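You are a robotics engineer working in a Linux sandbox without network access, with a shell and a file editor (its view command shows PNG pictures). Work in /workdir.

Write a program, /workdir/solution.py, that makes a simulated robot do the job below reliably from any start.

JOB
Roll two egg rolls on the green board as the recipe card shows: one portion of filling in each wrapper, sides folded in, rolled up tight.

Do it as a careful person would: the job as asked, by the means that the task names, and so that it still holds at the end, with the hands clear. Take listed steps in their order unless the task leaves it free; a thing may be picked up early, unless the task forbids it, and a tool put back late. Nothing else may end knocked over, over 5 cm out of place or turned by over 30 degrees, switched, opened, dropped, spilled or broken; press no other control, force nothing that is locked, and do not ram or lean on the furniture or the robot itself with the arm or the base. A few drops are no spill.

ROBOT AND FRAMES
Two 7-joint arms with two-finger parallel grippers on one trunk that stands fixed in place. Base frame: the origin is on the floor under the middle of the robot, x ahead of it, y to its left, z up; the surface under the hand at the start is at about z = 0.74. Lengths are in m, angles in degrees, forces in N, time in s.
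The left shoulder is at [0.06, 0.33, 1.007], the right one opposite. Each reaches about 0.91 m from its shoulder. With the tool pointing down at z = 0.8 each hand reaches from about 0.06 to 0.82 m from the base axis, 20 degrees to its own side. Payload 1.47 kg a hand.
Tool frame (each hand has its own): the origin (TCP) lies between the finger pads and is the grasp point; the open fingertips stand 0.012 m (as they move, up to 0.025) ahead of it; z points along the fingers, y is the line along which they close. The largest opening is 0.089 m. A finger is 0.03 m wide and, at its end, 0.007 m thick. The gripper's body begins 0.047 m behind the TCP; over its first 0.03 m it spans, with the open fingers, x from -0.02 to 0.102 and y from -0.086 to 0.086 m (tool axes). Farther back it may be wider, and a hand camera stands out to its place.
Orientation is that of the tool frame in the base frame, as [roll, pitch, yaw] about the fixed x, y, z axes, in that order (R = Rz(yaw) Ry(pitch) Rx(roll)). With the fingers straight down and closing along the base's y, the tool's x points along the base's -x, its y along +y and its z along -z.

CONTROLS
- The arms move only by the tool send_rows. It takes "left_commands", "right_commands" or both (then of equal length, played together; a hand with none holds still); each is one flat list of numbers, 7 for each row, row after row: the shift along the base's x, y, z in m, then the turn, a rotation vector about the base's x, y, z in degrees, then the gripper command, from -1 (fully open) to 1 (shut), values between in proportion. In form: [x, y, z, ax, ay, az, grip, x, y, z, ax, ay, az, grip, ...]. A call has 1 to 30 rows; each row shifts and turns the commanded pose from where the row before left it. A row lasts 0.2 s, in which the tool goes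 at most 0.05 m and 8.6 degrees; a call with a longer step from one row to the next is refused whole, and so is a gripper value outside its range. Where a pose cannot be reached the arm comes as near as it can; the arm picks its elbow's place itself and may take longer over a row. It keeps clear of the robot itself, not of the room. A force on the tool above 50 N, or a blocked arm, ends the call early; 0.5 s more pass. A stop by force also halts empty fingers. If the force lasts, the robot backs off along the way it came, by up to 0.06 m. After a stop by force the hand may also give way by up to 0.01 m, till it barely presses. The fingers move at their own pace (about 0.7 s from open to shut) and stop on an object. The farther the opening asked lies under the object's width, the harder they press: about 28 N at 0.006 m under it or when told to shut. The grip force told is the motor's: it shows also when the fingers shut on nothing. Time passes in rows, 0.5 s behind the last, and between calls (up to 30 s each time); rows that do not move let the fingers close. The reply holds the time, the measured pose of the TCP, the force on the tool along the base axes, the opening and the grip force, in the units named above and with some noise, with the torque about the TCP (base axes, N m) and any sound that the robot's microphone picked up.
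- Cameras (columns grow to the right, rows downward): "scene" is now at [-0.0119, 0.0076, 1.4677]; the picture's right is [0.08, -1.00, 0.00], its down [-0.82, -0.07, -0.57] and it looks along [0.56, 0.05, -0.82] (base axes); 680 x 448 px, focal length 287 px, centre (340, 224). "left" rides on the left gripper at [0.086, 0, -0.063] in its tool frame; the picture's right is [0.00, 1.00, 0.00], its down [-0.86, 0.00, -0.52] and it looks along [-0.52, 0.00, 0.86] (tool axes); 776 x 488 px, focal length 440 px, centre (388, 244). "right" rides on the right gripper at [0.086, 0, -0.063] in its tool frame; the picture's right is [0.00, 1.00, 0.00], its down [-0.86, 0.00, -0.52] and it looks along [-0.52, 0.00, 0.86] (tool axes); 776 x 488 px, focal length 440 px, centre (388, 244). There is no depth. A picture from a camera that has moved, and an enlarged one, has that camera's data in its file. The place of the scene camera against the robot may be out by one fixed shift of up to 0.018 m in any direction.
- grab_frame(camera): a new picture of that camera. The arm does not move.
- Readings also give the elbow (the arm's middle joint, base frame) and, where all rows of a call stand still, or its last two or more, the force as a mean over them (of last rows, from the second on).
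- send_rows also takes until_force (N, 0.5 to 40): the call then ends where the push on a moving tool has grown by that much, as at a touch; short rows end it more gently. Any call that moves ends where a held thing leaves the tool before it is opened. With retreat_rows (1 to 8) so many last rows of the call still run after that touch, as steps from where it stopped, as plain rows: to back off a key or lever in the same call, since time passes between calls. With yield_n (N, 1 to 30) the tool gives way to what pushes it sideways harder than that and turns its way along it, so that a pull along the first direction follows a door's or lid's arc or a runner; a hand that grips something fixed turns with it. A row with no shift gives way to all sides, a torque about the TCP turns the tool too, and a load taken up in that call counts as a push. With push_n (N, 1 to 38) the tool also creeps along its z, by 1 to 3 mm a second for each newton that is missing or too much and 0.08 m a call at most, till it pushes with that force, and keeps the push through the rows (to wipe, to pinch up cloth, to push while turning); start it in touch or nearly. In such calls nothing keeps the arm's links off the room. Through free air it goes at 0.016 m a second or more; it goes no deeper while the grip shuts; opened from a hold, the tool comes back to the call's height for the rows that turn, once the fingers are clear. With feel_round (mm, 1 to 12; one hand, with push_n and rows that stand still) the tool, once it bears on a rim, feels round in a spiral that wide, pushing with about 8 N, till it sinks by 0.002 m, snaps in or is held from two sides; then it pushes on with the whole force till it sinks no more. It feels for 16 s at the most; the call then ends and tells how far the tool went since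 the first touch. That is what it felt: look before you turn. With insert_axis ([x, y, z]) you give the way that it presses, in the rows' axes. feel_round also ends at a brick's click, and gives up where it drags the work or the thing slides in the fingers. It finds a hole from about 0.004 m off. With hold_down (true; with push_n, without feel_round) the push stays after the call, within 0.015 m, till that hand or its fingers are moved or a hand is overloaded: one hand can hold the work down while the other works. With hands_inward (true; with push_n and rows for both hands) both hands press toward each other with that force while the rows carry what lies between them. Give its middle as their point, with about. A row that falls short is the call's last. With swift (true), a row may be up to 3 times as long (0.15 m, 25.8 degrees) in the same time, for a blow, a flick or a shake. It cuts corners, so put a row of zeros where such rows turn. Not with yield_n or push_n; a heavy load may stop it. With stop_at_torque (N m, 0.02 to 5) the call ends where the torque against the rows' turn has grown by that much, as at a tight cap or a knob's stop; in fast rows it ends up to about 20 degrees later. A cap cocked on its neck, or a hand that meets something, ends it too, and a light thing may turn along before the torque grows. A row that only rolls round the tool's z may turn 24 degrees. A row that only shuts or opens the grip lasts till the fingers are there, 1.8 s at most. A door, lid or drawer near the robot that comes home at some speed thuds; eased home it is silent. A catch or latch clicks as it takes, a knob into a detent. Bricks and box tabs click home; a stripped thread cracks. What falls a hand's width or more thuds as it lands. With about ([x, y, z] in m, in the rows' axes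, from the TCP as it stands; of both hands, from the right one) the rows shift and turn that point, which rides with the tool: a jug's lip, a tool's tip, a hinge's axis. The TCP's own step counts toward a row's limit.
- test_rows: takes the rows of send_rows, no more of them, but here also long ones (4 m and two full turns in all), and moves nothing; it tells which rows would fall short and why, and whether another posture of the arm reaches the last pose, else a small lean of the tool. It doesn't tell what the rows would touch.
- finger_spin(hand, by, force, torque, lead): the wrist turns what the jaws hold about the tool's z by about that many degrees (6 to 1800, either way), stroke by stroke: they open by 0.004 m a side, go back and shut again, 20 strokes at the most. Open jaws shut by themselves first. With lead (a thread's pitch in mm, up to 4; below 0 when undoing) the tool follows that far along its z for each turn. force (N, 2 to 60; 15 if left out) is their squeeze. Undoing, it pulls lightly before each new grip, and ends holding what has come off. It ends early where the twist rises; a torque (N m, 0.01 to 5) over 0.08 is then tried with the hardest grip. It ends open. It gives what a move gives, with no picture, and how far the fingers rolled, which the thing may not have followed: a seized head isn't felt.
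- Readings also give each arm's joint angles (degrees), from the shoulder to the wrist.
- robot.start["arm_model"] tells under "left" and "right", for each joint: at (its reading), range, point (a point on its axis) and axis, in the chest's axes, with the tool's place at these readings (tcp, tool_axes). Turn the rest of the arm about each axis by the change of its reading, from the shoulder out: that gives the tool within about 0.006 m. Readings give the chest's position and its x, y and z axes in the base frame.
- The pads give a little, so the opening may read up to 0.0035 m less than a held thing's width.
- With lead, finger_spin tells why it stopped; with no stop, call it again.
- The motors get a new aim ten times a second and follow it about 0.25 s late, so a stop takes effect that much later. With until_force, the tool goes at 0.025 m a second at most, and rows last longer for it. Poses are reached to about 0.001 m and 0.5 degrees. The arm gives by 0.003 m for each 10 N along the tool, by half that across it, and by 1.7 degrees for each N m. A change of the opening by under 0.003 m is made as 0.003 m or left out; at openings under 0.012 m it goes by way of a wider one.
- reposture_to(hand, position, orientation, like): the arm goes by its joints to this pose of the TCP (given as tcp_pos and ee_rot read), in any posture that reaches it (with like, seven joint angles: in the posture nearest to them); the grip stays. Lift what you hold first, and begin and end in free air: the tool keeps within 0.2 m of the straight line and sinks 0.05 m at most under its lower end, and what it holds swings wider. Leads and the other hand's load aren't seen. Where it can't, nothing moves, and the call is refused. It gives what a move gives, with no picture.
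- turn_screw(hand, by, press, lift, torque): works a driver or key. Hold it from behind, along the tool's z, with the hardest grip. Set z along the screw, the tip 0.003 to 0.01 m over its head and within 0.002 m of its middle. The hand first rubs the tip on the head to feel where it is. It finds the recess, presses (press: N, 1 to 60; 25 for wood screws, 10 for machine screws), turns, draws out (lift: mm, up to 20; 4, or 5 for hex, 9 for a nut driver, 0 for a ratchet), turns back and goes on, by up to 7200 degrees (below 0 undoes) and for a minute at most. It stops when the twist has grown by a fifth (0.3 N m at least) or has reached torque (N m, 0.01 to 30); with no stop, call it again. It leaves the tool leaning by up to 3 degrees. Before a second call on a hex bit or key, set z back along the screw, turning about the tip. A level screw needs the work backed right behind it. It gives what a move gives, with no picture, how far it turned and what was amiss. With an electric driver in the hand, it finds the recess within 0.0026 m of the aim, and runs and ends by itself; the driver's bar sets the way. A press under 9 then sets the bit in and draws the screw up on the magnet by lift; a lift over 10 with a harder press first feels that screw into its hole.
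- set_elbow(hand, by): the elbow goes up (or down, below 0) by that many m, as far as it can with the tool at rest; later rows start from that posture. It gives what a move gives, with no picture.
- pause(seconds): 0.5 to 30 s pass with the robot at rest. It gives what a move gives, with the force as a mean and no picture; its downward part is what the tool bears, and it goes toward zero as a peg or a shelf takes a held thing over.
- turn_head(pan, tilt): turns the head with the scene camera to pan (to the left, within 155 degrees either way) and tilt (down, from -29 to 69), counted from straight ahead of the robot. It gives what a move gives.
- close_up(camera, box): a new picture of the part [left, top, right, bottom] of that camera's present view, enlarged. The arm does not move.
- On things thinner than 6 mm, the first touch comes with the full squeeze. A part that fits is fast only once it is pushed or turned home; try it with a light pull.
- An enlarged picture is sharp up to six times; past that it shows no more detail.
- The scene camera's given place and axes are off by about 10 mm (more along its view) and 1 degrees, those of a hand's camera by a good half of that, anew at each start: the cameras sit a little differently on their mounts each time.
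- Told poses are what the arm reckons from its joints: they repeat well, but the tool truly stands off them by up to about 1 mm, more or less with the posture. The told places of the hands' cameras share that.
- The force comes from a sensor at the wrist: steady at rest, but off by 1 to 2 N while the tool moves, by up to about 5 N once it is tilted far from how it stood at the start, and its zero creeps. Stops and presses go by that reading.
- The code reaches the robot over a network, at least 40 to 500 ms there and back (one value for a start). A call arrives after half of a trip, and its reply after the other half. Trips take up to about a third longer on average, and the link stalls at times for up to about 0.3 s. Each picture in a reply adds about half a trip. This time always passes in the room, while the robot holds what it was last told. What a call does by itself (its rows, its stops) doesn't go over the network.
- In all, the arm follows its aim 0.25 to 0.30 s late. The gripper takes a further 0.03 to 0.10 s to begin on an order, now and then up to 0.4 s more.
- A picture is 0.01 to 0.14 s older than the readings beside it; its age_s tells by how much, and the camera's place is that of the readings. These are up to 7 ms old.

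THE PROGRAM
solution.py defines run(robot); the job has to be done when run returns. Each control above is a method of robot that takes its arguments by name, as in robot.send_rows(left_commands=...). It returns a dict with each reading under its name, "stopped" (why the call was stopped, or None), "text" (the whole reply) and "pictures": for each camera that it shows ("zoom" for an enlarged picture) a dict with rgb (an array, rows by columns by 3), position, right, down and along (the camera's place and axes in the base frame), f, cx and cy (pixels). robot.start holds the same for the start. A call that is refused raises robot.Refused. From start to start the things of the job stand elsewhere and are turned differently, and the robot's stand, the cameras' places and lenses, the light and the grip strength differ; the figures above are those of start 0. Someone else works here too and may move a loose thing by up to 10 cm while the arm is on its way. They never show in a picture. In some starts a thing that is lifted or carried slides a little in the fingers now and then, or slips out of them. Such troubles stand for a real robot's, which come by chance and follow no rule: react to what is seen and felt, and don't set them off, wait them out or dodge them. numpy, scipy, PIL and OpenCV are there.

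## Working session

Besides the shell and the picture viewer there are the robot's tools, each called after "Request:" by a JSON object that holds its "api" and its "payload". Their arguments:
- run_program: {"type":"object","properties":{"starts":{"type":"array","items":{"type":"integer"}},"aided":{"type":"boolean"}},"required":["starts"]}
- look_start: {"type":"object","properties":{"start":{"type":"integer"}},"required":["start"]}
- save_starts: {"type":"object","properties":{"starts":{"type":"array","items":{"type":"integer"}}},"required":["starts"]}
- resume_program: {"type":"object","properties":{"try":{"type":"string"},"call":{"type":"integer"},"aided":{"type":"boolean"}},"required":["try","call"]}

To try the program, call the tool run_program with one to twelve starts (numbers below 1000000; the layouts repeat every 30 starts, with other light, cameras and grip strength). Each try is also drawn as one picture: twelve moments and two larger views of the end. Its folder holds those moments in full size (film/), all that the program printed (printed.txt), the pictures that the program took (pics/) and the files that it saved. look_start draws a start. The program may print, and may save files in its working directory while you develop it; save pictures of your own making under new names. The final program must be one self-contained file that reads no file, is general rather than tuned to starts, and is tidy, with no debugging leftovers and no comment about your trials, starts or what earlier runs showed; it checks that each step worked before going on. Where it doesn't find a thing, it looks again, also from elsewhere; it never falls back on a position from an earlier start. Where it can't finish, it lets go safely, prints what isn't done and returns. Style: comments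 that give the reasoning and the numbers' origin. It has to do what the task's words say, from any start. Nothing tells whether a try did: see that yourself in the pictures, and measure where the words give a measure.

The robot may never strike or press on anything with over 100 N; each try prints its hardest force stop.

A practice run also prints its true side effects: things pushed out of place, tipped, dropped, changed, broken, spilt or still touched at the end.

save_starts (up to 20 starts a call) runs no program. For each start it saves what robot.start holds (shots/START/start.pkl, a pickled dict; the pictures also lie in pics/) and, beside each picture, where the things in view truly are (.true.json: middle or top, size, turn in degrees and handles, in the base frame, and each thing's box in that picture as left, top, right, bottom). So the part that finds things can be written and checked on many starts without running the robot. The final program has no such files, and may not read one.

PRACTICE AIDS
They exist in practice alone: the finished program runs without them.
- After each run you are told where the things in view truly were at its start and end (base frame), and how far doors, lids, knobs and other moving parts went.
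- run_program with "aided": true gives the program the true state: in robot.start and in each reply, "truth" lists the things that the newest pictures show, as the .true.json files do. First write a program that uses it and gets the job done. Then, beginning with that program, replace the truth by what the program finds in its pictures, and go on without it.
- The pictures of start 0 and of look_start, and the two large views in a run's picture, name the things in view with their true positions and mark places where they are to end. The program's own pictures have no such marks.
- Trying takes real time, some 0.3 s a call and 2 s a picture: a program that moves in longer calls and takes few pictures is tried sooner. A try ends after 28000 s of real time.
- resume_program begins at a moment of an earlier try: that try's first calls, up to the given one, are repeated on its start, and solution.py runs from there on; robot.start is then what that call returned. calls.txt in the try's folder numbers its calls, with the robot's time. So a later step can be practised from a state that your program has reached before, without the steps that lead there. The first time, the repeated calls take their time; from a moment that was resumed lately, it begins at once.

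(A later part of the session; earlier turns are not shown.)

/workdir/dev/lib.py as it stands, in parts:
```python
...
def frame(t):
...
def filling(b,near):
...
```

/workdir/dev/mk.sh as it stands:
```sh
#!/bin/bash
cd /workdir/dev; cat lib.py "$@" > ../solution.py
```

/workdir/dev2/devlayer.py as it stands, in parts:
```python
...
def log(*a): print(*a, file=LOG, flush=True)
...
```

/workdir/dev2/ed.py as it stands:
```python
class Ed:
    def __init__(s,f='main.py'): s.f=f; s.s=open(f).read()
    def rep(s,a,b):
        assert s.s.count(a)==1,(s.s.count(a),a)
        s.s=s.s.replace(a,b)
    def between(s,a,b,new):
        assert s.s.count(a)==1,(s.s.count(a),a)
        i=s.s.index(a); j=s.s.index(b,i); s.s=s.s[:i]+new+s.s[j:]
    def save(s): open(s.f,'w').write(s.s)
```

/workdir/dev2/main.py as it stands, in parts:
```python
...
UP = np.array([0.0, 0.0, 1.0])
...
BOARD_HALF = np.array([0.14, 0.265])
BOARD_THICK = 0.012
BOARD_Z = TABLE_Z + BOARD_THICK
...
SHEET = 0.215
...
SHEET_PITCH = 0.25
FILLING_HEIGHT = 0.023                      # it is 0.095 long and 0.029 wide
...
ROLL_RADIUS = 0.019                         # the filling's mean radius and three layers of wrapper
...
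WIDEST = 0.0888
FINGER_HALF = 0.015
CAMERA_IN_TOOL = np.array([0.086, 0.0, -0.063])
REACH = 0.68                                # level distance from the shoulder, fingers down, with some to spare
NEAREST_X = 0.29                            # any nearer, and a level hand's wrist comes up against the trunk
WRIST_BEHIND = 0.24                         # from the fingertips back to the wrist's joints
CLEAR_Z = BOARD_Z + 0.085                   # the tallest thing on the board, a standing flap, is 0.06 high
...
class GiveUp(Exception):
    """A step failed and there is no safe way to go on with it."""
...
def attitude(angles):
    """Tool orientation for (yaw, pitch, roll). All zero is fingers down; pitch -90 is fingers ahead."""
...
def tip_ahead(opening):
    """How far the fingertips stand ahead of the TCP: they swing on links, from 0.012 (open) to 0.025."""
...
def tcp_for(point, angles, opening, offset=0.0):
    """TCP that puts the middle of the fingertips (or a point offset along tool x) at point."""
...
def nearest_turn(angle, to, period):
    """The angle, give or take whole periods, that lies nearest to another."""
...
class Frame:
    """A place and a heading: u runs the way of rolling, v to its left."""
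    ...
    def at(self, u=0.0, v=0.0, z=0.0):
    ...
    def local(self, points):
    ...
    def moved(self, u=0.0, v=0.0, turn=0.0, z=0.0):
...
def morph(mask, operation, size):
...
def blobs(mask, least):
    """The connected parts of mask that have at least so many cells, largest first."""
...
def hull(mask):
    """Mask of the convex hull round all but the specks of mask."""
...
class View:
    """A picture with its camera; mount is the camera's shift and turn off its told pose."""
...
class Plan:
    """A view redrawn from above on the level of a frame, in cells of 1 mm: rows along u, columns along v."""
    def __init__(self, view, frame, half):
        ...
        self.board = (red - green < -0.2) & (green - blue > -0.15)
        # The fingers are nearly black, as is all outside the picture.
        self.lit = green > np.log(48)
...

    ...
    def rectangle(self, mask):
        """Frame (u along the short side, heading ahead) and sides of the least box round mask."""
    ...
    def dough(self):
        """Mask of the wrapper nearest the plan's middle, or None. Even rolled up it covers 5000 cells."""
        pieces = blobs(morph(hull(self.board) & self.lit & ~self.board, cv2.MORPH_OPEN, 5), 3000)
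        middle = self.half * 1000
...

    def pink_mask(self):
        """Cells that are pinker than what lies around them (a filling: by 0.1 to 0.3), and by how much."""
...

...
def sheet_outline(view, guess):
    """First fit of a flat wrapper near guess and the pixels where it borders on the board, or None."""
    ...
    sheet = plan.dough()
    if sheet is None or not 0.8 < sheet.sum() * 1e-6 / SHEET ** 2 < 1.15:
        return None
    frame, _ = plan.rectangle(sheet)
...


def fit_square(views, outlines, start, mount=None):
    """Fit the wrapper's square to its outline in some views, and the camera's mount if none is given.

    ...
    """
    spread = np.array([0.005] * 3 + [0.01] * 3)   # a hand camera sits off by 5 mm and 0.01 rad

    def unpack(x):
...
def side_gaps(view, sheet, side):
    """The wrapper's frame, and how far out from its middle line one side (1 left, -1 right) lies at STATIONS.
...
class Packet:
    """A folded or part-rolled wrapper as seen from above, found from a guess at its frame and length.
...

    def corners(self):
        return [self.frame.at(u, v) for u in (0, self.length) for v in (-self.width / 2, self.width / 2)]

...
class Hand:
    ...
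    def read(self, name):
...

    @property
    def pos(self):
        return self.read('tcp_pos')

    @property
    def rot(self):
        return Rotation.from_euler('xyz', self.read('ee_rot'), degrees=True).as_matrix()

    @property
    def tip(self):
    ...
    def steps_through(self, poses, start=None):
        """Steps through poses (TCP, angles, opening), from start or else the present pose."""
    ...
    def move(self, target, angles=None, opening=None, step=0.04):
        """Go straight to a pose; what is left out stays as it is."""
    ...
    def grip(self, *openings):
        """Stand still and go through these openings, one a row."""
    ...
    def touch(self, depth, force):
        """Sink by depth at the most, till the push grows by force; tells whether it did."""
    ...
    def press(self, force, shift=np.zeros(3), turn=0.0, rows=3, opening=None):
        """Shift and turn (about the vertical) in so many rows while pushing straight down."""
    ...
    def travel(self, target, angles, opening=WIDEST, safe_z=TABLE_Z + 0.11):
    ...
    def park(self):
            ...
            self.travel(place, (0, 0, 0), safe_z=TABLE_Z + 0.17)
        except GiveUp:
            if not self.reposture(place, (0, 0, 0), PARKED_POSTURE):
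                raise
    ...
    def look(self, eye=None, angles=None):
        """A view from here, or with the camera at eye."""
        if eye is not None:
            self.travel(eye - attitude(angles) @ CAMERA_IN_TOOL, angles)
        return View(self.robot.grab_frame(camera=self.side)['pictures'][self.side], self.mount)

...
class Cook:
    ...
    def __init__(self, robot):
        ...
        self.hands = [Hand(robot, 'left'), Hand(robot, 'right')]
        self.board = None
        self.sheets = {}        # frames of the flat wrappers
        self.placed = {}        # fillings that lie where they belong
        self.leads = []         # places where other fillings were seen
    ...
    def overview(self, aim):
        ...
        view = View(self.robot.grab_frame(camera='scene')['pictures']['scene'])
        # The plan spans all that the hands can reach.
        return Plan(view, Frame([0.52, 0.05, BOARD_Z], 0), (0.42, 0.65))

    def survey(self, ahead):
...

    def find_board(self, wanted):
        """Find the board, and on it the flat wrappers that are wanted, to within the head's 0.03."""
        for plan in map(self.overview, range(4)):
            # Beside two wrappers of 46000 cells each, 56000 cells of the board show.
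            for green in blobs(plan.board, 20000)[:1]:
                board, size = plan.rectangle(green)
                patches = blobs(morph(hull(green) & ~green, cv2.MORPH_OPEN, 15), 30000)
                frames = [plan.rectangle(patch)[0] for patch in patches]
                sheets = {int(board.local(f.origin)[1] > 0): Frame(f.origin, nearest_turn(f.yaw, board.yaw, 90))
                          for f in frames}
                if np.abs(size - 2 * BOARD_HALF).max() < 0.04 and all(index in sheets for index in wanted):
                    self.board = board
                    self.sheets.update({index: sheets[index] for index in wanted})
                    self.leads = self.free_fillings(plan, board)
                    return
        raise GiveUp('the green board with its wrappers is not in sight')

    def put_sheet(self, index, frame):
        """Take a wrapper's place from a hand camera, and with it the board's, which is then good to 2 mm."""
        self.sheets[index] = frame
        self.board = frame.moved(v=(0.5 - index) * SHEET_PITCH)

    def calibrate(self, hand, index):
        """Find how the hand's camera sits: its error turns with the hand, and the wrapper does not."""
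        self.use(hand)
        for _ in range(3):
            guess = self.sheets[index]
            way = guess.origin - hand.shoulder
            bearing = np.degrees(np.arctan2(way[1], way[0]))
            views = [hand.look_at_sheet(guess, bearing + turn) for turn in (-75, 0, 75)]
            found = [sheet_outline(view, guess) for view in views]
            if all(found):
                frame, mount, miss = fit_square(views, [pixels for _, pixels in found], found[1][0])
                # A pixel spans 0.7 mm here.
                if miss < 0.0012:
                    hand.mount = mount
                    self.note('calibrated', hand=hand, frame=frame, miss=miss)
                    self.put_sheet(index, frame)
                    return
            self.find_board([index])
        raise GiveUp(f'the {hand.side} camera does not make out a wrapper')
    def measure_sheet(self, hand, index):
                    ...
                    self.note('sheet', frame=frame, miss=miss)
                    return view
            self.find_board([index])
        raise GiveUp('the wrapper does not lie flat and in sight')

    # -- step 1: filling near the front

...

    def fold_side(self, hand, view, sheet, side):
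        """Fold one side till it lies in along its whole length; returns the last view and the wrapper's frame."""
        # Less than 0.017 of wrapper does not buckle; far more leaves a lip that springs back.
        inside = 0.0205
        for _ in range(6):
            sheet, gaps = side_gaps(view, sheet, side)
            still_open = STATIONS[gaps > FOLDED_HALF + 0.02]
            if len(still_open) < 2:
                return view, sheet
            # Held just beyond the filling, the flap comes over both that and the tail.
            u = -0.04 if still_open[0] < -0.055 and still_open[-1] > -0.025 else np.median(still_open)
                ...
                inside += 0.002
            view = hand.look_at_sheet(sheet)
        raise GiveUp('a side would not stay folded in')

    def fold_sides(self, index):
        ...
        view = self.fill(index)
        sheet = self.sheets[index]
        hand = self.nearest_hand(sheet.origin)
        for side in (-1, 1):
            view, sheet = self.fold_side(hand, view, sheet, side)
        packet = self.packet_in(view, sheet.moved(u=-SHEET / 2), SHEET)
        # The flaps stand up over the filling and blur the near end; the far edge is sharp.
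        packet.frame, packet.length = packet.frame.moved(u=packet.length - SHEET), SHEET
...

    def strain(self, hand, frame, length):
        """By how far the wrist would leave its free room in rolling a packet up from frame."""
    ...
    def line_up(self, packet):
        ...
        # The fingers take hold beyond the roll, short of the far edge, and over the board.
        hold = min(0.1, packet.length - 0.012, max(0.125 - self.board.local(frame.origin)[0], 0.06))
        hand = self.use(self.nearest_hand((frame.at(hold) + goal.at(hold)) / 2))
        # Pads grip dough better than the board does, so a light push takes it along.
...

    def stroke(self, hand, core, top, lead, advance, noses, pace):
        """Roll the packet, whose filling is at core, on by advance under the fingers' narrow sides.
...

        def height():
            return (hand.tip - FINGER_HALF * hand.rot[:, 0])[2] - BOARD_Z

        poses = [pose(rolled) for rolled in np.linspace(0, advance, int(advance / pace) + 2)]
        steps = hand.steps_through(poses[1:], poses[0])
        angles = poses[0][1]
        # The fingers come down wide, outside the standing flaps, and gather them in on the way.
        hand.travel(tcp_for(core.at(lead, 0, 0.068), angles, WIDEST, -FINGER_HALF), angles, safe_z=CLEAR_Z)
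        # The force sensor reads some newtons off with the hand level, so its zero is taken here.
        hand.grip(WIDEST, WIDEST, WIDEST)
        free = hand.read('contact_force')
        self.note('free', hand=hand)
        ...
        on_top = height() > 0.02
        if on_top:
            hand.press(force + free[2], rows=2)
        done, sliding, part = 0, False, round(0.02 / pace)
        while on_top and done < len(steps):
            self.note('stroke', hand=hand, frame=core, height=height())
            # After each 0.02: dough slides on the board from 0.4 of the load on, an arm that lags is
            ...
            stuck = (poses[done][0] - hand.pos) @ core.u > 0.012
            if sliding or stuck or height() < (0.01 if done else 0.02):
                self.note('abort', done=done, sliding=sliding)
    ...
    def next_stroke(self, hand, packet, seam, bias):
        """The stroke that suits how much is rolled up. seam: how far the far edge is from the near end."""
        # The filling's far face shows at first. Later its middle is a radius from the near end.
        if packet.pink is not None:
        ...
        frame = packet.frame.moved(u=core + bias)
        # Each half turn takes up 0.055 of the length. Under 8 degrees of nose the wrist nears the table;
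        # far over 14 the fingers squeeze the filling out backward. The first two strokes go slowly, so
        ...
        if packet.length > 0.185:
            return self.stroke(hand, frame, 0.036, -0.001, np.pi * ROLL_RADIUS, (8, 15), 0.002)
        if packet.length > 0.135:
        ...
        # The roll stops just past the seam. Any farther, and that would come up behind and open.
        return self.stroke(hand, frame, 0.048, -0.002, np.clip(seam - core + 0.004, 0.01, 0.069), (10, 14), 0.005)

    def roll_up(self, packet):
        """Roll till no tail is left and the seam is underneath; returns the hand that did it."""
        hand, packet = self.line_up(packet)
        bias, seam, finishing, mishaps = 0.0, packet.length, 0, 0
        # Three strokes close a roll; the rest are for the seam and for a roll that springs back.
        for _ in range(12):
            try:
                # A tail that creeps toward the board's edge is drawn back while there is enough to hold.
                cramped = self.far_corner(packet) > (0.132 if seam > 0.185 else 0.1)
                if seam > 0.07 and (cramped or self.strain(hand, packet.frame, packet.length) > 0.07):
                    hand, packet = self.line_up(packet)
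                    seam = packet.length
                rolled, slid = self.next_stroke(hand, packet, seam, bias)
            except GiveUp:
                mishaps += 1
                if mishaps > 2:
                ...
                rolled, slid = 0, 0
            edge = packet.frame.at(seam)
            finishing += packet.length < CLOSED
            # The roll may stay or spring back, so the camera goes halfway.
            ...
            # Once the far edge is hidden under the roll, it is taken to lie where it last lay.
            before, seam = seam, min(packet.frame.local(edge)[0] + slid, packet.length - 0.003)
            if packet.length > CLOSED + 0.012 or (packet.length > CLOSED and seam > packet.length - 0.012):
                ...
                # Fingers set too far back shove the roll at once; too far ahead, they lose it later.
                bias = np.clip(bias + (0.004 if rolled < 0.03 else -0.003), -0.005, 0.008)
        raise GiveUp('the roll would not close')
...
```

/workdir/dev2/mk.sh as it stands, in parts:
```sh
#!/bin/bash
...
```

View /workdir/runs/085_start182/film.png

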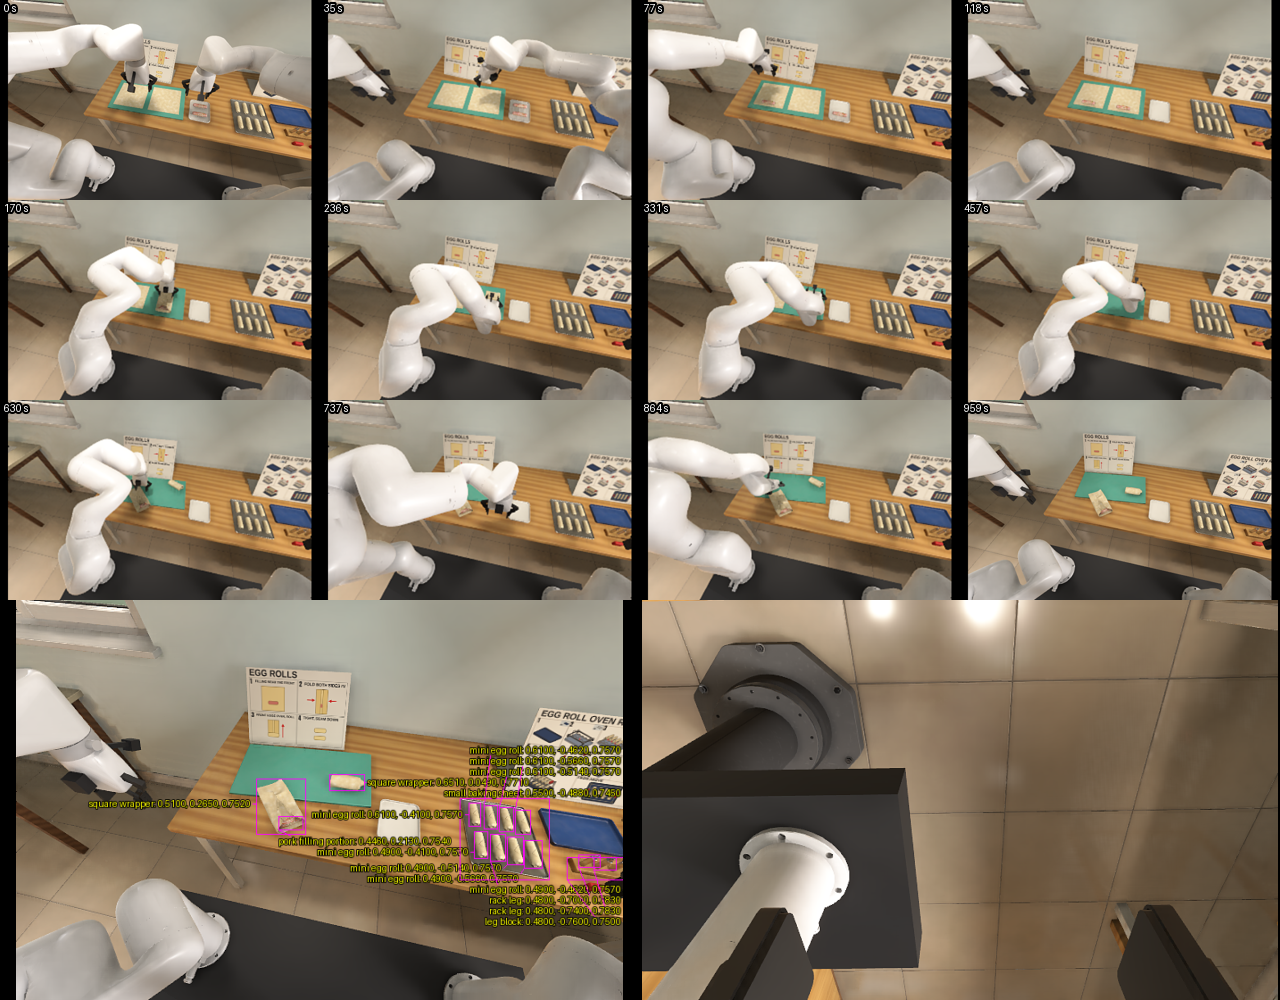

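```bash
cd /workdir/dev2 && python3 - <<'EOF'
from ed import Ed
e=Ed()
e.rep('''    def gap_to(self, other):
''','''    def carried(self, old, new):
        """This frame, had it gone along with one that went from old to new."""
        return new.moved(*old.local(self.origin), self.yaw - old.yaw, self.origin[2] - old.origin[2])

    def gap_to(self, other):
''')
e.rep('''        self.frame, self.half = frame, np.array(half)
        u, v = np.meshgrid(*[np.arange(-h, h, 0.001) for h in half], indexing='ij')
        pixels = view.pixels(frame.at(u, v)).astype(np.float32)
''','''        self.frame, self.half = frame, np.array(half)
        self.u, self.v = np.meshgrid(*[np.arange(-h, h, 0.001) for h in half], indexing='ij')
        pixels = view.pixels(frame.at(self.u, self.v)).astype(np.float32)
''')
e.rep('''        # Colour ratios hold in light and shade. ln(R/G) is -0.5 on the board, 0.1 on a wrapper.
''','''        # Colour ratios hold in light and shade. ln(R/G) is -0.5 on the board, 0.1 on a wrapper.
        self.hue = np.dstack([red - green, green - blue])
''')
e.save()
EOF
cat > k6.py <<'EOF'
from main import *
import json,sys,glob
def load(p):
    j=json.load(open(p+'.json')); j['rgb']=cv2.imread(p+'.png')[...,::-1]; return j
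def board_of(d):
    mounts=[np.array(eval(l.split('mount ')[1])) for l in open(d+'/log.txt') if l.startswith('calibrated')]
    if len(mounts)<2: return None
    sc=sorted(glob.glob(d+'/pics/*scene.png'))[1][:-4]
    plan=Plan(View(load(sc)), Frame([0.52, 0.05, BOARD_Z], 0), (0.42, 0.65))
    b,size=plan.rectangle(blobs(plan.board,20000)[0])
    f=sorted(glob.glob(d+'/pics/*right.png'))[2][:-4]; v=View(load(f),mounts[1])
    fr,px=sheet_outline(v,b.moved(v=-0.125)); fr,_,_=fit_square([v],[px],fr,mounts[1])
    return fr.moved(v=0.125),mounts,b,size
if __name__=='__main__':
  for d in sorted(glob.glob('/workdir/runs/074_*')+glob.glob('/workdir/runs/085_*')):
    r=board_of(d)
    if not r: continue
    b,mounts,hb,size=r; out=''
    for side in ('left','right'):
        f=sorted(glob.glob(d+'/pics/*%s.png'%side))[2][:-4]
        p=Plan(View(load(f),mounts[side=='right']),b,BOARD_HALF+0.06)
        wood=p.lit&(p.u<-0.16); w=hull(p.board)&~morph(p.board,cv2.MORPH_DILATE,7)&p.lit
        q=lambda m:' '.join('%.2f/%.2f/%.2f'%tuple(np.percentile(p.hue[m][:,k],[1,50,99])) for k in (0,1))
        out+=' | wood '+q(wood)+' dough '+q(w)
    print(d[-3:],'head',np.round(b.local(hb.origin),3),'%.1f'%(hb.yaw-b.yaw),size.round(2),out)
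EOF
python3 k6.py
```

```text
151 head [-0.013  0.008] 0.2 [0.28 0.52]  | wood 0.16/0.29/0.36 0.17/0.44/0.48 dough 0.08/0.11/0.13 0.11/0.19/0.25 | wood 0.15/0.29/0.36 0.08/0.45/0.48 dough 0.10/0.13/0.14 0.12/0.19/0.26
153 head [-0.014  0.033] -1.3 [0.28 0.54]  | wood 0.17/0.29/0.35 0.22/0.48/0.53 dough 0.03/0.11/0.16 0.16/0.24/0.29 | wood 0.08/0.25/0.31 0.09/0.47/0.51 dough 0.05/0.08/0.11 0.14/0.22/0.28
154 head [-0.01  -0.016] -0.2 [0.27 0.51]  | wood 0.02/0.18/0.32 -0.03/0.21/0.50 dough 0.04/0.09/0.11 0.10/0.18/0.23 | wood 0.06/0.18/0.34 -0.03/0.16/0.50 dough 0.07/0.12/0.15 0.11/0.19/0.23
155 head [ 0.003 -0.014] -0.1 [0.28 0.52]  | wood 0.09/0.20/0.24 0.05/0.23/0.27 dough 0.13/0.16/0.18 0.19/0.27/0.30 | wood 0.02/0.12/0.13 0.02/0.18/0.21 dough 0.05/0.08/0.10 0.15/0.23/0.26
157 head [-0.021 -0.004] 0.7 [0.27 0.52]  | wood 0.29/0.34/0.37 0.45/0.52/0.57 dough 0.08/0.11/0.12 0.18/0.26/0.30 | wood 0.28/0.34/0.38 0.44/0.53/0.57 dough 0.09/0.11/0.13 0.19/0.27/0.31
158 head [0.007 0.005] -0.1 [0.28 0.53]  | wood 0.04/0.19/0.30 0.05/0.26/0.44 dough -0.01/0.05/0.08 0.06/0.15/0.19 | wood 0.01/0.25/0.31 0.08/0.46/0.50 dough -0.00/0.04/0.08 0.11/0.20/0.24
159 head [-0.018 -0.009] 0.2 [0.27 0.51]  | wood 0.06/0.23/0.29 0.09/0.42/0.47 dough 0.01/0.04/0.06 0.09/0.17/0.20 | wood 0.04/0.25/0.32 0.02/0.39/0.50 dough 0.06/0.08/0.10 0.12/0.20/0.24
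160 head [-0.001 -0.003] 0.0 [0.27 0.51]  | wood 0.27/0.31/0.37 0.39/0.53/0.57 dough 0.09/0.12/0.14 0.18/0.26/0.33 | wood 0.22/0.24/0.30 0.45/0.49/0.53 dough 0.04/0.06/0.10 0.15/0.23/0.31
161 head [-0.038  0.011] 0.4 [0.27 0.52]  | wood 0.08/0.19/0.32 0.06/0.26/0.46 dough 0.06/0.09/0.11 0.12/0.20/0.24 | wood 0.13/0.32/0.38 0.11/0.46/0.52 dough 0.10/0.13/0.16 0.15/0.23/0.29
162 head [-0.006 -0.004] 1.5 [0.28 0.53]  | wood 0.21/0.26/0.31 0.43/0.50/0.53 dough 0.02/0.06/0.08 0.12/0.20/0.23 | wood 0.04/0.29/0.33 0.08/0.47/0.50 dough 0.04/0.08/0.10 0.10/0.18/0.21
163 head [-0.011 -0.001] -0.6 [0.28 0.52]  | wood 0.09/0.30/0.34 0.17/0.50/0.54 dough 0.06/0.09/0.14 0.17/0.26/0.34 | wood 0.27/0.30/0.34 0.46/0.50/0.55 dough 0.06/0.09/0.14 0.16/0.26/0.35
164 head [ 0.002 -0.003] 0.1 [0.28 0.53]  | wood 0.05/0.14/0.30 0.06/0.17/0.50 dough 0.05/0.07/0.09 0.09/0.18/0.22 | wood 0.04/0.24/0.30 -0.01/0.41/0.49 dough -0.00/0.04/0.09 0.07/0.18/0.22
180 head [0.007 0.012] -0.6 [0.28 0.54]  | wood 0.09/0.27/0.33 0.13/0.44/0.48 dough 0.02/0.08/0.10 0.11/0.20/0.24 | wood 0.12/0.31/0.36 0.10/0.44/0.48 dough 0.07/0.12/0.14 0.11/0.19/0.24
181 head [-0.006  0.015] 0.6 [0.28 0.52]  | wood 0.04/0.24/0.31 0.05/0.45/0.49 dough 0.03/0.07/0.09 0.10/0.17/0.21 | wood 0.06/0.28/0.33 0.01/0.47/0.51 dough 0.08/0.11/0.12 0.13/0.21/0.25
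182 head [-0.029  0.003] -0.7 [0.27 0.52]  | wood 0.19/0.25/0.32 0.26/0.49/0.54 dough 0.03/0.06/0.08 0.15/0.23/0.27 | wood 0.24/0.28/0.32 0.39/0.50/0.53 dough 0.06/0.09/0.10 0.15/0.23/0.28
183 head [-0.018  0.004] -1.2 [0.27 0.51]  | wood 0.11/0.26/0.33 0.14/0.51/0.54 dough 0.06/0.09/0.10 0.14/0.21/0.25 | wood 0.06/0.26/0.31 0.09/0.53/0.57 dough 0.06/0.09/0.11 0.18/0.25/0.31
184 head [-0.005 -0.001] -1.5 [0.27 0.51]  | wood 0.08/0.20/0.35 0.10/0.30/0.56 dough 0.07/0.09/0.13 0.16/0.25/0.33 | wood 0.08/0.20/0.33 0.10/0.29/0.54 dough 0.07/0.10/0.14 0.18/0.26/0.34
186 head [-0.023 -0.01 ] 0.2 [0.27 0.51]  | wood 0.12/0.23/0.27 0.12/0.31/0.36 dough 0.14/0.17/0.19 0.23/0.31/0.35 | wood 0.03/0.14/0.17 0.03/0.20/0.24 dough 0.06/0.08/0.10 0.14/0.21/0.27
188 head [-0.004  0.012] -0.5 [0.28 0.52]  | wood 0.11/0.20/0.33 0.15/0.28/0.50 dough 0.05/0.09/0.11 0.14/0.22/0.25 | wood 0.08/0.25/0.31 0.11/0.44/0.48 dough 0.03/0.06/0.08 0.10/0.18/0.21
189 head [-0.024  0.003] -0.5 [0.27 0.51]  | wood 0.11/0.27/0.33 0.15/0.49/0.52 dough 0.05/0.10/0.12 0.12/0.20/0.24 | wood 0.01/0.25/0.31 -0.03/0.44/0.49 dough 0.04/0.08/0.10 0.10/0.18/0.21
190 head [ 0.005 -0.01 ] 0.3 [0.29 0.54]  | wood 0.03/0.23/0.30 0.06/0.46/0.49 dough 0.02/0.06/0.08 0.09/0.17/0.20 | wood 0.24/0.27/0.33 0.40/0.49/0.53 dough 0.06/0.10/0.11 0.13/0.21/0.24
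191 head [-0.002  0.009] 0.4 [0.27 0.51]  | wood 0.07/0.18/0.32 0.00/0.20/0.49 dough 0.10/0.12/0.16 0.13/0.20/0.28 | wood 0.12/0.26/0.35 0.15/0.42/0.48 dough 0.08/0.11/0.14 0.12/0.19/0.27
192 head [-0.001 -0.02 ] 0.5 [0.28 0.53]  | wood 0.29/0.32/0.37 0.37/0.44/0.49 dough 0.07/0.10/0.17 0.09/0.18/0.29 | wood 0.27/0.31/0.35 0.34/0.41/0.46 dough 0.05/0.08/0.14 0.07/0.15/0.26
```

```bash
cd /workdir/dev2 && cat > k7.py <<'EOF'
from k6 import *
import re
from multiprocessing import Pool
def job(d):
    r=board_of(d); res=[]
    if not r: return res
    b,mounts,hb,size=r
    for f in sorted(glob.glob(d+'/pics/*t.png'))[2:]:
        side=f.endswith('right.png'); v=View(load(f[:-4]),mounts[side])
        p=Plan(v,b,BOARD_HALF+0.08)
        beyond=np.maximum(np.abs(p.u)-BOARD_HALF[0],np.abs(p.v)-BOARD_HALF[1])
        H=hull(p.board)
        a=(p.board&p.lit&(beyond>0.012)).sum(); c=(p.lit&~H&(p.hue.sum(2)>0.6)&(beyond<-0.012)).sum()
        g=0
        if v.eye[2]<1.03 and v.eye[2]>0.97:
            ctr=Frame(np.r_[v.eye[:2],BOARD_Z+0.015],b.yaw).moved(u=0.05)
            p=Plan(v,ctr,(0.2,0.16)); piece=p.dough()
            if piece is not None:
                alike=np.linalg.norm(p.hue-np.median(p.hue[piece],0),axis=2)<0.13
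                whole=max(blobs(morph(piece|(alike&p.lit&~hull(p.board)),cv2.MORPH_OPEN,7),100),key=lambda w:(w&piece).sum())
                g=(whole&~piece).sum()
        res.append((d[-12:].replace('_start','-')+'/'+f.split('/')[-1][:5],int(a),int(c),int(g)))
    return res
if __name__=='__main__':
    rs=sum(Pool(8).map(job,sorted(glob.glob('/workdir/runs/074_*')+glob.glob('/workdir/runs/085_*')+glob.glob('/workdir/runs/067_*'))),[])
    print(len(rs))
    for k in (1,2,3):
        big=sorted([r for r in rs if not (r[0].startswith('085-182') and int(r[0][8:11])>345)],key=lambda r:-r[k])[:14]
        print(k,[(r[0],r[k]) for r in big])
    print([r for r in rs if r[0].startswith('085-182') and int(r[0][8:11])>345][:6])
EOF
nproc; time python3 k7.py
```

```text
2
1613
1 [('074-159/283_r', 1383), ('074-159/373_r', 1029), ('074-159/359_r', 931), ('074-159/346_r', 695), ('074-159/333_r', 574), ('067-134/028_l', 390), ('085-186/028_l', 113), ('067-129/283_r', 46), ('074-159/299_l', 43), ('085-182/028_l', 20), ('067-120/245_r', 2), ('067-133/028_l', 2), ('067-129/281_r', 1), ('067-120/007_l', 0)]
2 [('074-159/288_l', 1431), ('074-159/309_l', 1392), ('074-159/299_l', 1191), ('074-159/333_r', 539), ('074-159/346_r', 272), ('067-123/290_l', 89), ('067-122/273_l', 51), ('074-153/073_l', 21), ('085-186/012_l', 20), ('067-121/265_l', 8), ('074-153/095_l', 8), ('067-134/246_r', 4), ('067-125/273_l', 3), ('067-124/302_l', 2)]
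3 [('085-182/208_l', 944), ('085-191/219_l', 878), ('085-191/246_l', 787), ('085-180/244_r', 486), ('085-182/301_l', 482), ('085-189/247_r', 457), ('074-159/333_r', 421), ('067-120/238_r', 411), ('067-124/296_l', 381), ('067-122/267_l', 375), ('074-155/249_l', 367), ('085-181/232_l', 353), ('085-183/228_l', 343), ('085-184/251_l', 342)]
[('085-182/349_l', 10449, 14943, 3920), ('085-182/351_l', 25585, 3888, 2165), ('085-182/363_l', 20752, 7474, 3584), ('085-182/365_l', 25661, 2838, 2574), ('085-182/373_l', 25758, 2639, 2517), ('085-182/384_l', 21832, 7157, 3642)]
real	0m47.162s
user	1m30.350s
sys	0m2.352s
```

```bash
cd /workdir/dev2 && python3 - <<'EOF'
from ed import Ed
e=Ed()
e.rep('''CAMERA_IN_TOOL = np.array([0.086, 0.0, -0.063])
''','''CAMERA_IN_TOOL = np.array([0.086, 0.0, -0.063])
CAMERA_AXES = np.array([[0.0, 1.0, 0.0], [-0.86, 0.0, -0.52], [-0.52, 0.0, 0.86]])   # right, down, along
''')
e.between('''        # Colour ratios hold in light''','''        # The fingers are nearly black''','''        # Colour ratios hold in light and shade. ln(R/G) and ln(G/B) are about 0.1 and 0.2 on a wrapper,
        # 0.3 and 0.5 on the table's wood; ln(R/G) is -0.5 on the board.
        self.hue = np.dstack([red - green, green - blue])
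        self.board = (red - green < -0.2) & (green - blue > -0.15)
        self.wood = red - blue > 0.6
''')
e.between('''        pieces = blobs(morph(hull(self.board) & self.lit''','''    def pink_mask''','''        over_board = hull(self.board)
        pieces = blobs(morph(over_board & self.lit & ~self.board, cv2.MORPH_OPEN, 5), 3000)
        if not pieces:
            return None
        piece = min(pieces, key=lambda piece: np.hypot(self.u[piece].mean(), self.v[piece].mean()))
        # What hangs over the board's edge is told from the wood by the hue of the rest. The floor has
        # that hue too, so a part larger than the rest is not believed.
        alike = np.linalg.norm(self.hue - np.median(self.hue[piece], axis=0), axis=2) < 0.13
        grown = blobs(piece | morph(piece | (alike & self.lit & ~over_board), cv2.MORPH_OPEN, 7), 3000)
        whole = max(grown, key=lambda blob: (blob & piece).sum())
        return whole if whole.sum() < 2 * piece.sum() else piece

''')
e.rep('''    if sheet is None or not 0.8 < sheet.sum() * 1e-6 / SHEET ** 2 < 1.15:
''','''    # The picture may cut a part off, and a camera that sits 0.05 off along its view errs by 40 % in area.
    if sheet is None or not 0.5 < sheet.sum() * 1e-6 / SHEET ** 2 < 1.5:
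''')
e.rep('''    spread = np.array([0.005] * 3 + [0.01] * 3)   # a hand camera sits off by 5 mm and 0.01 rad
''','''    # A hand camera sits off by some 5 mm, twice that along its view, and by 0.01 rad.
    spread = np.array([0.005, 0.005, 0.01, 0.01, 0.01, 0.01])
''')
e.rep('''            self.travel(eye - attitude(angles) @ CAMERA_IN_TOOL, angles)
''','''            self.travel(eye - attitude(angles) @ (CAMERA_IN_TOOL + self.mount[:3] @ CAMERA_AXES), angles)
''')
e.rep('''    @property
    def tip(self):
        return self.pos + self.rot[:, 2] * tip_ahead(self.read('width'))
''','''    @property
    def tip(self):
        return self.pos + self.rot[:, 2] * tip_ahead(self.read('width'))

    @property
    def height(self):
        """How high over the board the lower corners of the fingertips stand, with the hand level."""
        return (self.tip - FINGER_HALF * self.rot[:, 0])[2] - BOARD_Z
''')
e.rep('''        self.board = None
''','''        self.board = None
        self.table = HEAD_PLAN  # where the head's plan truly lies
''')
e.rep('''    def gap_to(self, other):
        return np.linalg.norm(self.local(other.origin))
''','''    def gap_to(self, other):
        return np.linalg.norm(self.local(other.origin))


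HEAD_PLAN = Frame([0.52, 0.05, BOARD_Z], 0)   # the middle of all that the hands can reach
''')
e.rep('''        # The plan spans all that the hands can reach.
        return Plan(view, Frame([0.52, 0.05, BOARD_Z], 0), (0.42, 0.65))
''','''        plan = Plan(view, HEAD_PLAN, (0.42, 0.65))
        plan.frame = self.table
        return plan
''')
e.between('''    def find_board(self, wanted):''','''    # -- step 1''','''    def find_board(self, wanted):
        """Find the board with the head, and on it the flat wrappers that are wanted."""
        for plan in map(self.overview, range(4)):
            # Beside two wrappers of 46000 cells each, 56000 cells of the board show.
            for green in blobs(plan.board, 20000)[:1]:
                board, size = plan.rectangle(green)
                patches = blobs(morph(hull(green) & ~green, cv2.MORPH_OPEN, 15), 30000)
                frames = [plan.rectangle(patch)[0] for patch in patches]
                sheets = {int(board.local(f.origin)[1] > 0): Frame(f.origin, nearest_turn(f.yaw, board.yaw, 90))
                          for f in frames}
                if np.abs(size / (2 * BOARD_HALF) - 1).max() < 0.15 and all(index in sheets for index in wanted):
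                    self.put_board(board)
                    self.sheets.update({index: sheets[index] for index in wanted})
                    self.leads = self.free_fillings(plan, board)
                    return
        raise GiveUp('the green board with its wrappers is not in sight')

    def put_board(self, board):
        """Take a new place for the board, and for all that lies on it."""
        old, self.board = self.board, board
        self.sheets = {index: frame.carried(old, board) for index, frame in self.sheets.items()}
        self.placed = {index: frame.carried(old, board) for index, frame in self.placed.items()}
        for packet in self.packets.values():
            packet.frame = packet.frame.carried(old, board)

    def put_sheet(self, index, frame):
        """Take a wrapper's place from a hand camera, and with it the board's, which is then good to 2 mm."""
        self.put_board(frame.moved(v=(0.5 - index) * SHEET_PITCH))
        self.sheets[index] = frame

    def board_moved(self, view):
        """Whether a hand's view shows that someone has moved the board; if so, the head has found it anew."""
        plan = Plan(view, self.board, BOARD_HALF + 0.08)
        beyond = np.maximum(np.abs(plan.u) - BOARD_HALF[0], np.abs(plan.v) - BOARD_HALF[1])
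        # Its side faces may show up to their height beyond its outline. 2000 cells more are a strip of 0.01.
        wrong = (plan.board & (beyond > BOARD_THICK)) | (plan.wood & ~hull(plan.board) & (beyond < -BOARD_THICK))
        if (wrong & plan.lit).sum() < 2000:
            return False
        old = self.board
        self.find_board([])
        self.note('moved', by=old.local(self.board.origin), turn=self.board.yaw - old.yaw)
        return old.gap_to(self.board) > 0.01 or abs(old.yaw - self.board.yaw) > 3

    def calibrate(self, hand, index):
        """Find how the hand's camera sits: its error turns with the hand, and the wrapper does not."""
        self.use(hand)
        for attempt in range(4):
            guess = self.sheets[index]
            way = guess.origin - hand.shoulder
            bearing = np.degrees(np.arctan2(way[1], way[0]))
            views = [hand.look_at_sheet(guess, bearing + turn) for turn in (-75, 0, 75)]
            found = [sheet_outline(view, guess) for view in views]
            if all(found):
                frame, mount, miss = fit_square(views, [pixels for _, pixels in found], found[1][0])
                # A pixel spans 0.7 mm here.
                if miss < 0.0012:
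                    hand.mount, seen = mount, self.board
                    self.note('calibrated', hand=hand, frame=frame, miss=miss)
                    self.put_sheet(index, frame)
                    # The head may have been out by 0.05; this tells by how much.
                    self.table = self.table.carried(seen, self.board)
                    return
            # The next views are aimed by these and by the head in turn.
            if any(found) and attempt % 2 == 0:
                self.sheets[index] = next(filter(None, found))[0]
            else:
                self.find_board([index])
        raise GiveUp(f'the {hand.side} camera does not make out a wrapper')

    def view_sheet(self, hand, index):
        """A view of a wrapper that is not yet rolled, wherever the board has gone."""
        for _ in range(3):
            view = self.use(hand).look_at_sheet(self.sheets[index])
            if not self.board_moved(view):
                return view
        raise GiveUp('the board does not lie still')

    def measure_sheet(self, hand, index):
        """Find a flat wrapper's place anew; returns the view."""
        for _ in range(3):
            view = self.view_sheet(hand, index)
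            found = sheet_outline(view, self.sheets[index])
            if found:
                frame, _, miss = fit_square([view], [found[1]], found[0], hand.mount)
                if miss < 0.002:
                    self.put_sheet(index, frame)
                    self.note('sheet', frame=frame, miss=miss)
                    return view
            self.find_board([index])
        raise GiveUp('the wrapper does not lie flat and in sight')

''')
e.rep('''    def fold_side(self, hand, view, sheet, side):
        """Fold one side till it lies in along its whole length; returns the last view and the wrapper's frame."""
''','''    def fold_side(self, hand, view, index, side):
        """Fold one side till it lies in along its whole length; returns the last view."""
''')
e.rep('''            sheet, gaps = side_gaps(view, sheet, side)
''','''            sheet, gaps = side_gaps(view, self.sheets[index], side)
            self.sheets[index] = sheet
''')
e.rep("                return view, sheet\n","                return view\n")
e.rep("            view = hand.look_at_sheet(sheet)\n","            view = self.view_sheet(hand, index)\n")
e.rep('''        sheet = self.sheets[index]
        hand = self.nearest_hand(sheet.origin)
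        for side in (-1, 1):
            view, sheet = self.fold_side(hand, view, sheet, side)
        packet = self.packet_in(view, sheet.moved(u=-SHEET / 2), SHEET)
''','''        hand = self.use(self.nearest_hand(self.sheets[index].origin))
        for side in (-1, 1):
            view = self.fold_side(hand, view, index, side)
        packet = self.packet_in(view, self.sheets[index].moved(u=-SHEET / 2), SHEET)
''')
e.rep('''        self.use(hand)
        for _ in range(4):
            guess = packet.frame
            view = hand.look(guess.at(u=0.015, z=0.25), (guess.yaw, -50, 0))
''','''        self.use(hand)
        for _ in range(6):
            guess = packet.frame
            view = hand.look(guess.at(u=0.015, z=0.25), (guess.yaw, -50, 0))
            if self.board_moved(view):
                continue
''')
e.rep('''        hold = min(0.1, packet.length - 0.012, max(0.125 - self.board.local(frame.origin)[0], 0.06))
''','''        near = self.board.local(frame.origin)[0]
        hold = min(np.clip(0.1, -0.11 - near, max(0.125 - near, 0.06)), packet.length - 0.012)
''')
e.rep('''    def stroke(self, hand, core, top,''','''    def come_down(self, hand, spot, angles, opening):
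        """Bring the fingertips' lower corners down to spot; returns what the force sensor reads in free air."""
        # The fingers start wide, over the standing flaps, and gather them in on the way.
        above = np.r_[spot[:2], BOARD_Z + 0.068]
        hand.travel(tcp_for(above, angles, WIDEST, -FINGER_HALF), angles, safe_z=CLEAR_Z)
        # With the hand level the sensor reads some newtons off.
        hand.grip(WIDEST, WIDEST, WIDEST)
        free = hand.read('contact_force')
        self.note('free', hand=hand)
        hand.move(tcp_for(spot, angles, opening, -FINGER_HALF), opening=opening, step=0.006)
        return free

    def lay_flaps(self, hand, packet):
        """Press the flaps' front corners onto the lip, which lays the flaps down on the filling.

        Flaps that stand up are not caught under the roll: they stick out at its ends, or let it spring open.
        """
        # The tips come down 2.5 mm short of the filling, on the flaps' middles. With the fingers 20 degrees
        # down, the gripper's body stays over the board's level.
        spot = packet.frame.at(packet.core - 0.017, 0, 0.028)
        free = self.come_down(hand, spot, (packet.frame.yaw, -70, 0), self.p['tuck'])
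        hand.touch(0.02, 4)
        hand.press(12 + free[2])
        self.note('tuck', height=hand.height, force=hand.read('contact_force') - free)
        hand.move(hand.pos + 0.03 * UP - 0.01 * packet.frame.u, step=0.004)
        return self.look_at_packet(hand, packet)

    def stroke(self, hand, core, top,''')
e.between('''        def height():
            return (hand.tip - FINGER''','''        if on_top:
''','''        poses = [pose(rolled) for rolled in np.linspace(0, advance, int(advance / pace) + 2)]
        steps = hand.steps_through(poses[1:], poses[0])
        free = self.come_down(hand, core.at(lead, 0, top), poses[0][1], opening)
        # Tips that sink lower than the filling is high have missed it. Under 0.02 the gripper's body
        # would meet the board.
        hand.touch(hand.height - 0.021, 2.5)
        on_top = hand.height > FILLING_HEIGHT
''')
e.s=e.s.replace('height=height()','height=hand.height')
e.rep("if sliding or stuck or height() < (0.01 if done else 0.02):","if sliding or stuck or hand.height < (0.01 if done else 0.02):")
e.between('''        # The filling's far face shows at first.''','''        # Each half turn takes up''','''        frame = packet.frame.moved(u=packet.core + bias)
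''')
e.rep("np.clip(seam - core + 0.004, 0.01, 0.069), (10, 14), 0.005)","advance, (10, 14), 0.005)")
e.rep('''        return self.stroke(hand, frame, 0.048, -0.002, advance''','''        advance = np.clip(seam - packet.core + 0.004, 0.01, 0.069)
        return self.stroke(hand, frame, 0.048, -0.002, advance''')
e.rep("0.036, -0.001, np.pi * ROLL_RADIUS, (8, 15)","0.036, *self.p['flip'], (8, 15)")
e.rep('''    def corners(self):
''','''    @property
    def core(self):
        """u of the filling's middle. Its far face shows at first; later it is a radius from the near end."""
        if self.pink is not None:
            return np.percentile(self.pink[:, 0], 95) - 0.012
        return 0.028 if self.length > 0.135 else 0.024

    def corners(self):
''')
e.between('''        hand, packet = self.line_up(packet)
        bias,''','''            except GiveUp:
                mishaps''','''        hand, packet = self.line_up(packet)
        bias, seam, finishing, mishaps, flaps_down = 0.0, packet.length, 0, 0, False
        # Three strokes close a roll; the rest are for the seam and for a roll that springs back.
        for _ in range(12):
            try:
                # A packet that nears the board's edge is drawn back while there is enough tail to hold.
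                if seam > 0.07 and (self.cramped(packet) or self.strain(hand, packet.frame, packet.length) > 0.07):
                    hand, packet = self.line_up(packet)
                    seam = packet.length
                if packet.length > 0.185 and not flaps_down:
                    packet, flaps_down = self.lay_flaps(hand, packet), True
                rolled, slid = self.next_stroke(hand, packet, seam, bias)
''')
e.rep('''    def strain(self, hand, frame, length):''','''    def cramped(self, packet):
        """Whether the filling hangs over the board's edge, or the next stroke could take the roll over it."""
        near, aside = self.board.local(packet.frame.origin)
        return near < -0.15 or abs(aside) > 0.215 or self.far_corner(packet) > (0.132 if packet.length > 0.185 else 0.1)

    def strain(self, hand, frame, length):''')
e.rep("            edge = packet.frame.at(seam)\n","            edge = self.board.local(packet.frame.at(seam))\n")
e.rep("min(packet.frame.local(edge)[0] + slid, packet.length - 0.003)","min(packet.frame.local(self.board.at(*edge))[0] + slid, packet.length - 0.003)")
e.rep("bias = np.clip(bias + (0.004 if rolled < 0.03 else -0.003), -0.005, 0.008)","bias = np.clip(bias + (0.006 if rolled < 0.03 else -0.003), -0.005, 0.015)")
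e.save()
EOF
python3 undef.py main.py; cat > x_d.py <<'EOF'
class X(DevCook):
    watch = False
    def __init__(s, robot):
        super().__init__(robot)
        rng = np.random.default_rng()
        g, n = rng.permutation(2), rng.permutation(2)
        s.P = [dict(flip=[(-0.001, 0.060), (-0.002, 0.065)][n[i]], tuck=[0.044, 0.056][g[i]]) for i in range(2)]
    def roll_up(s, packet):
        s.p = s.P[s.index]; log('PARAMS', s.p)
        return super().roll_up(packet)
COOK = X
EOF
./mk.sh x_d.py; cat > k8.py <<'EOF'
from k6 import *
d='/workdir/runs/085_start182'
b,mounts,hb,size=board_of(d)
v=View(load(d+'/pics/349_left'),mounts[0])
g=Frame([0.434,0.229,BOARD_Z],31)
p=Packet(v,g,0.215); print(p.frame.origin,p.frame.yaw,p.length,p.width,p.core)
v=View(load(d+'/pics/092_left'),mounts[0]) 
import time; t=time.time(); c=Cook.__new__(Cook); c.board=b; print(c.board_moved(v),time.time()-t)
t=time.time(); p=Packet(View(load(d+'/pics/117_left'),mounts[0]),b.moved(-0.135,-0.17),0.215); print(p.frame.origin,p.frame.yaw,p.length,p.width,p.core,time.time()-t)
EOF
python3 k8.py; python3 k4.py 2>&1 | sed -n 5,9p
```

```text
undefined set()
attrs {'p'}
unused {'run', '__init__', '_'}
[0.46330786 0.22224156 0.752     ] 39.330717008812 0.20945434948885006 0.103 0.028
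False 0.028554201126098633
[0.44148664 0.04837509 0.752     ] -0.4052144906095654 0.21191908294064182 0.104 0.026000000000000047 0.07291316986083984
1.1990048674959437 [0.56868317 0.34618968 0.753     ]
1.2224337479718768 [0.57109232 0.34939646 0.753     ]
1.2122444564629529 [0.56785707 0.35152515 0.753     ]
[True, True, True]
[0.56728311 0.34874533 0.752     ] -1.4621859083627051 [ 0.0005  0.      0.0298 -0.0009 -0.0008 -0.0004] 0.0005486619758693634 440.3
```

```bash
cd /workdir; ls; ls dev2; wc -l dev2/main.py solution.py; cat dev2/x_d.py; cat dev2/mk.sh dev2/fin.sh
```

```text
__pycache__
dev
dev2
pics
runs
shots
solution.py
start0
an.py
an2.py
crop.py
devlayer.py
e1.py
e2.py
e3.py
e4.py
e5.py
ears.py
ed.py
ends.py
f.sh
fin.sh
gr.py
k1.py
k2.py
k3.py
k4.py
k5.py
k6.py
k7.py
k8.py
main.py
main_v1.py
main_v2.py
main_v3.py
main_v4.py
main_v5.py
main_v6.py
main_v7.py
mk.sh
pk.sh
r.py
row.sh
rows.sh
shots.sh
side.py
states.py
states_gen.py
t1.py
t2.py
t3.py
t4.py
t5.py
undef.py
v.sh
x_a.py
x_b.py
x_c.py
x_d.py
x_f.py
x_g.py
x_grip.py
x_k.py
x_p.py
x_r.py
x_t.py
x_u.py
  1157 dev2/main.py
  1245 solution.py
  2402 total
class X(DevCook):
    watch = False
    def __init__(s, robot):
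        super().__init__(robot)
        rng = np.random.default_rng()
        g, n = rng.permutation(2), rng.permutation(2)
        s.P = [dict(flip=[(-0.001, 0.060), (-0.002, 0.065)][n[i]], tuck=[0.044, 0.056][g[i]]) for i in range(2)]
    def roll_up(s, packet):
        s.p = s.P[s.index]; log('PARAMS', s.p)
        return super().roll_up(packet)
COOK = X
#!/bin/bash
cd /workdir/dev2; cat main.py devlayer.py "$@" > ../solution.py; python3 -m pyflakes main.py 2>/dev/null; python3 -c "import ast;ast.parse(open('/workdir/solution.py').read())"
#!/bin/bash
cd /workdir/dev2; python3 - <<'PY'
s=open('main.py').read()
s=s.replace("    def note(self, what, **things):\n        pass\n\n","")
s=''.join(l for l in s.splitlines(True) if 'self.note(' not in l)
compile(s,'solution.py','exec')
open('../solution.py','w').write(s)
PY
```

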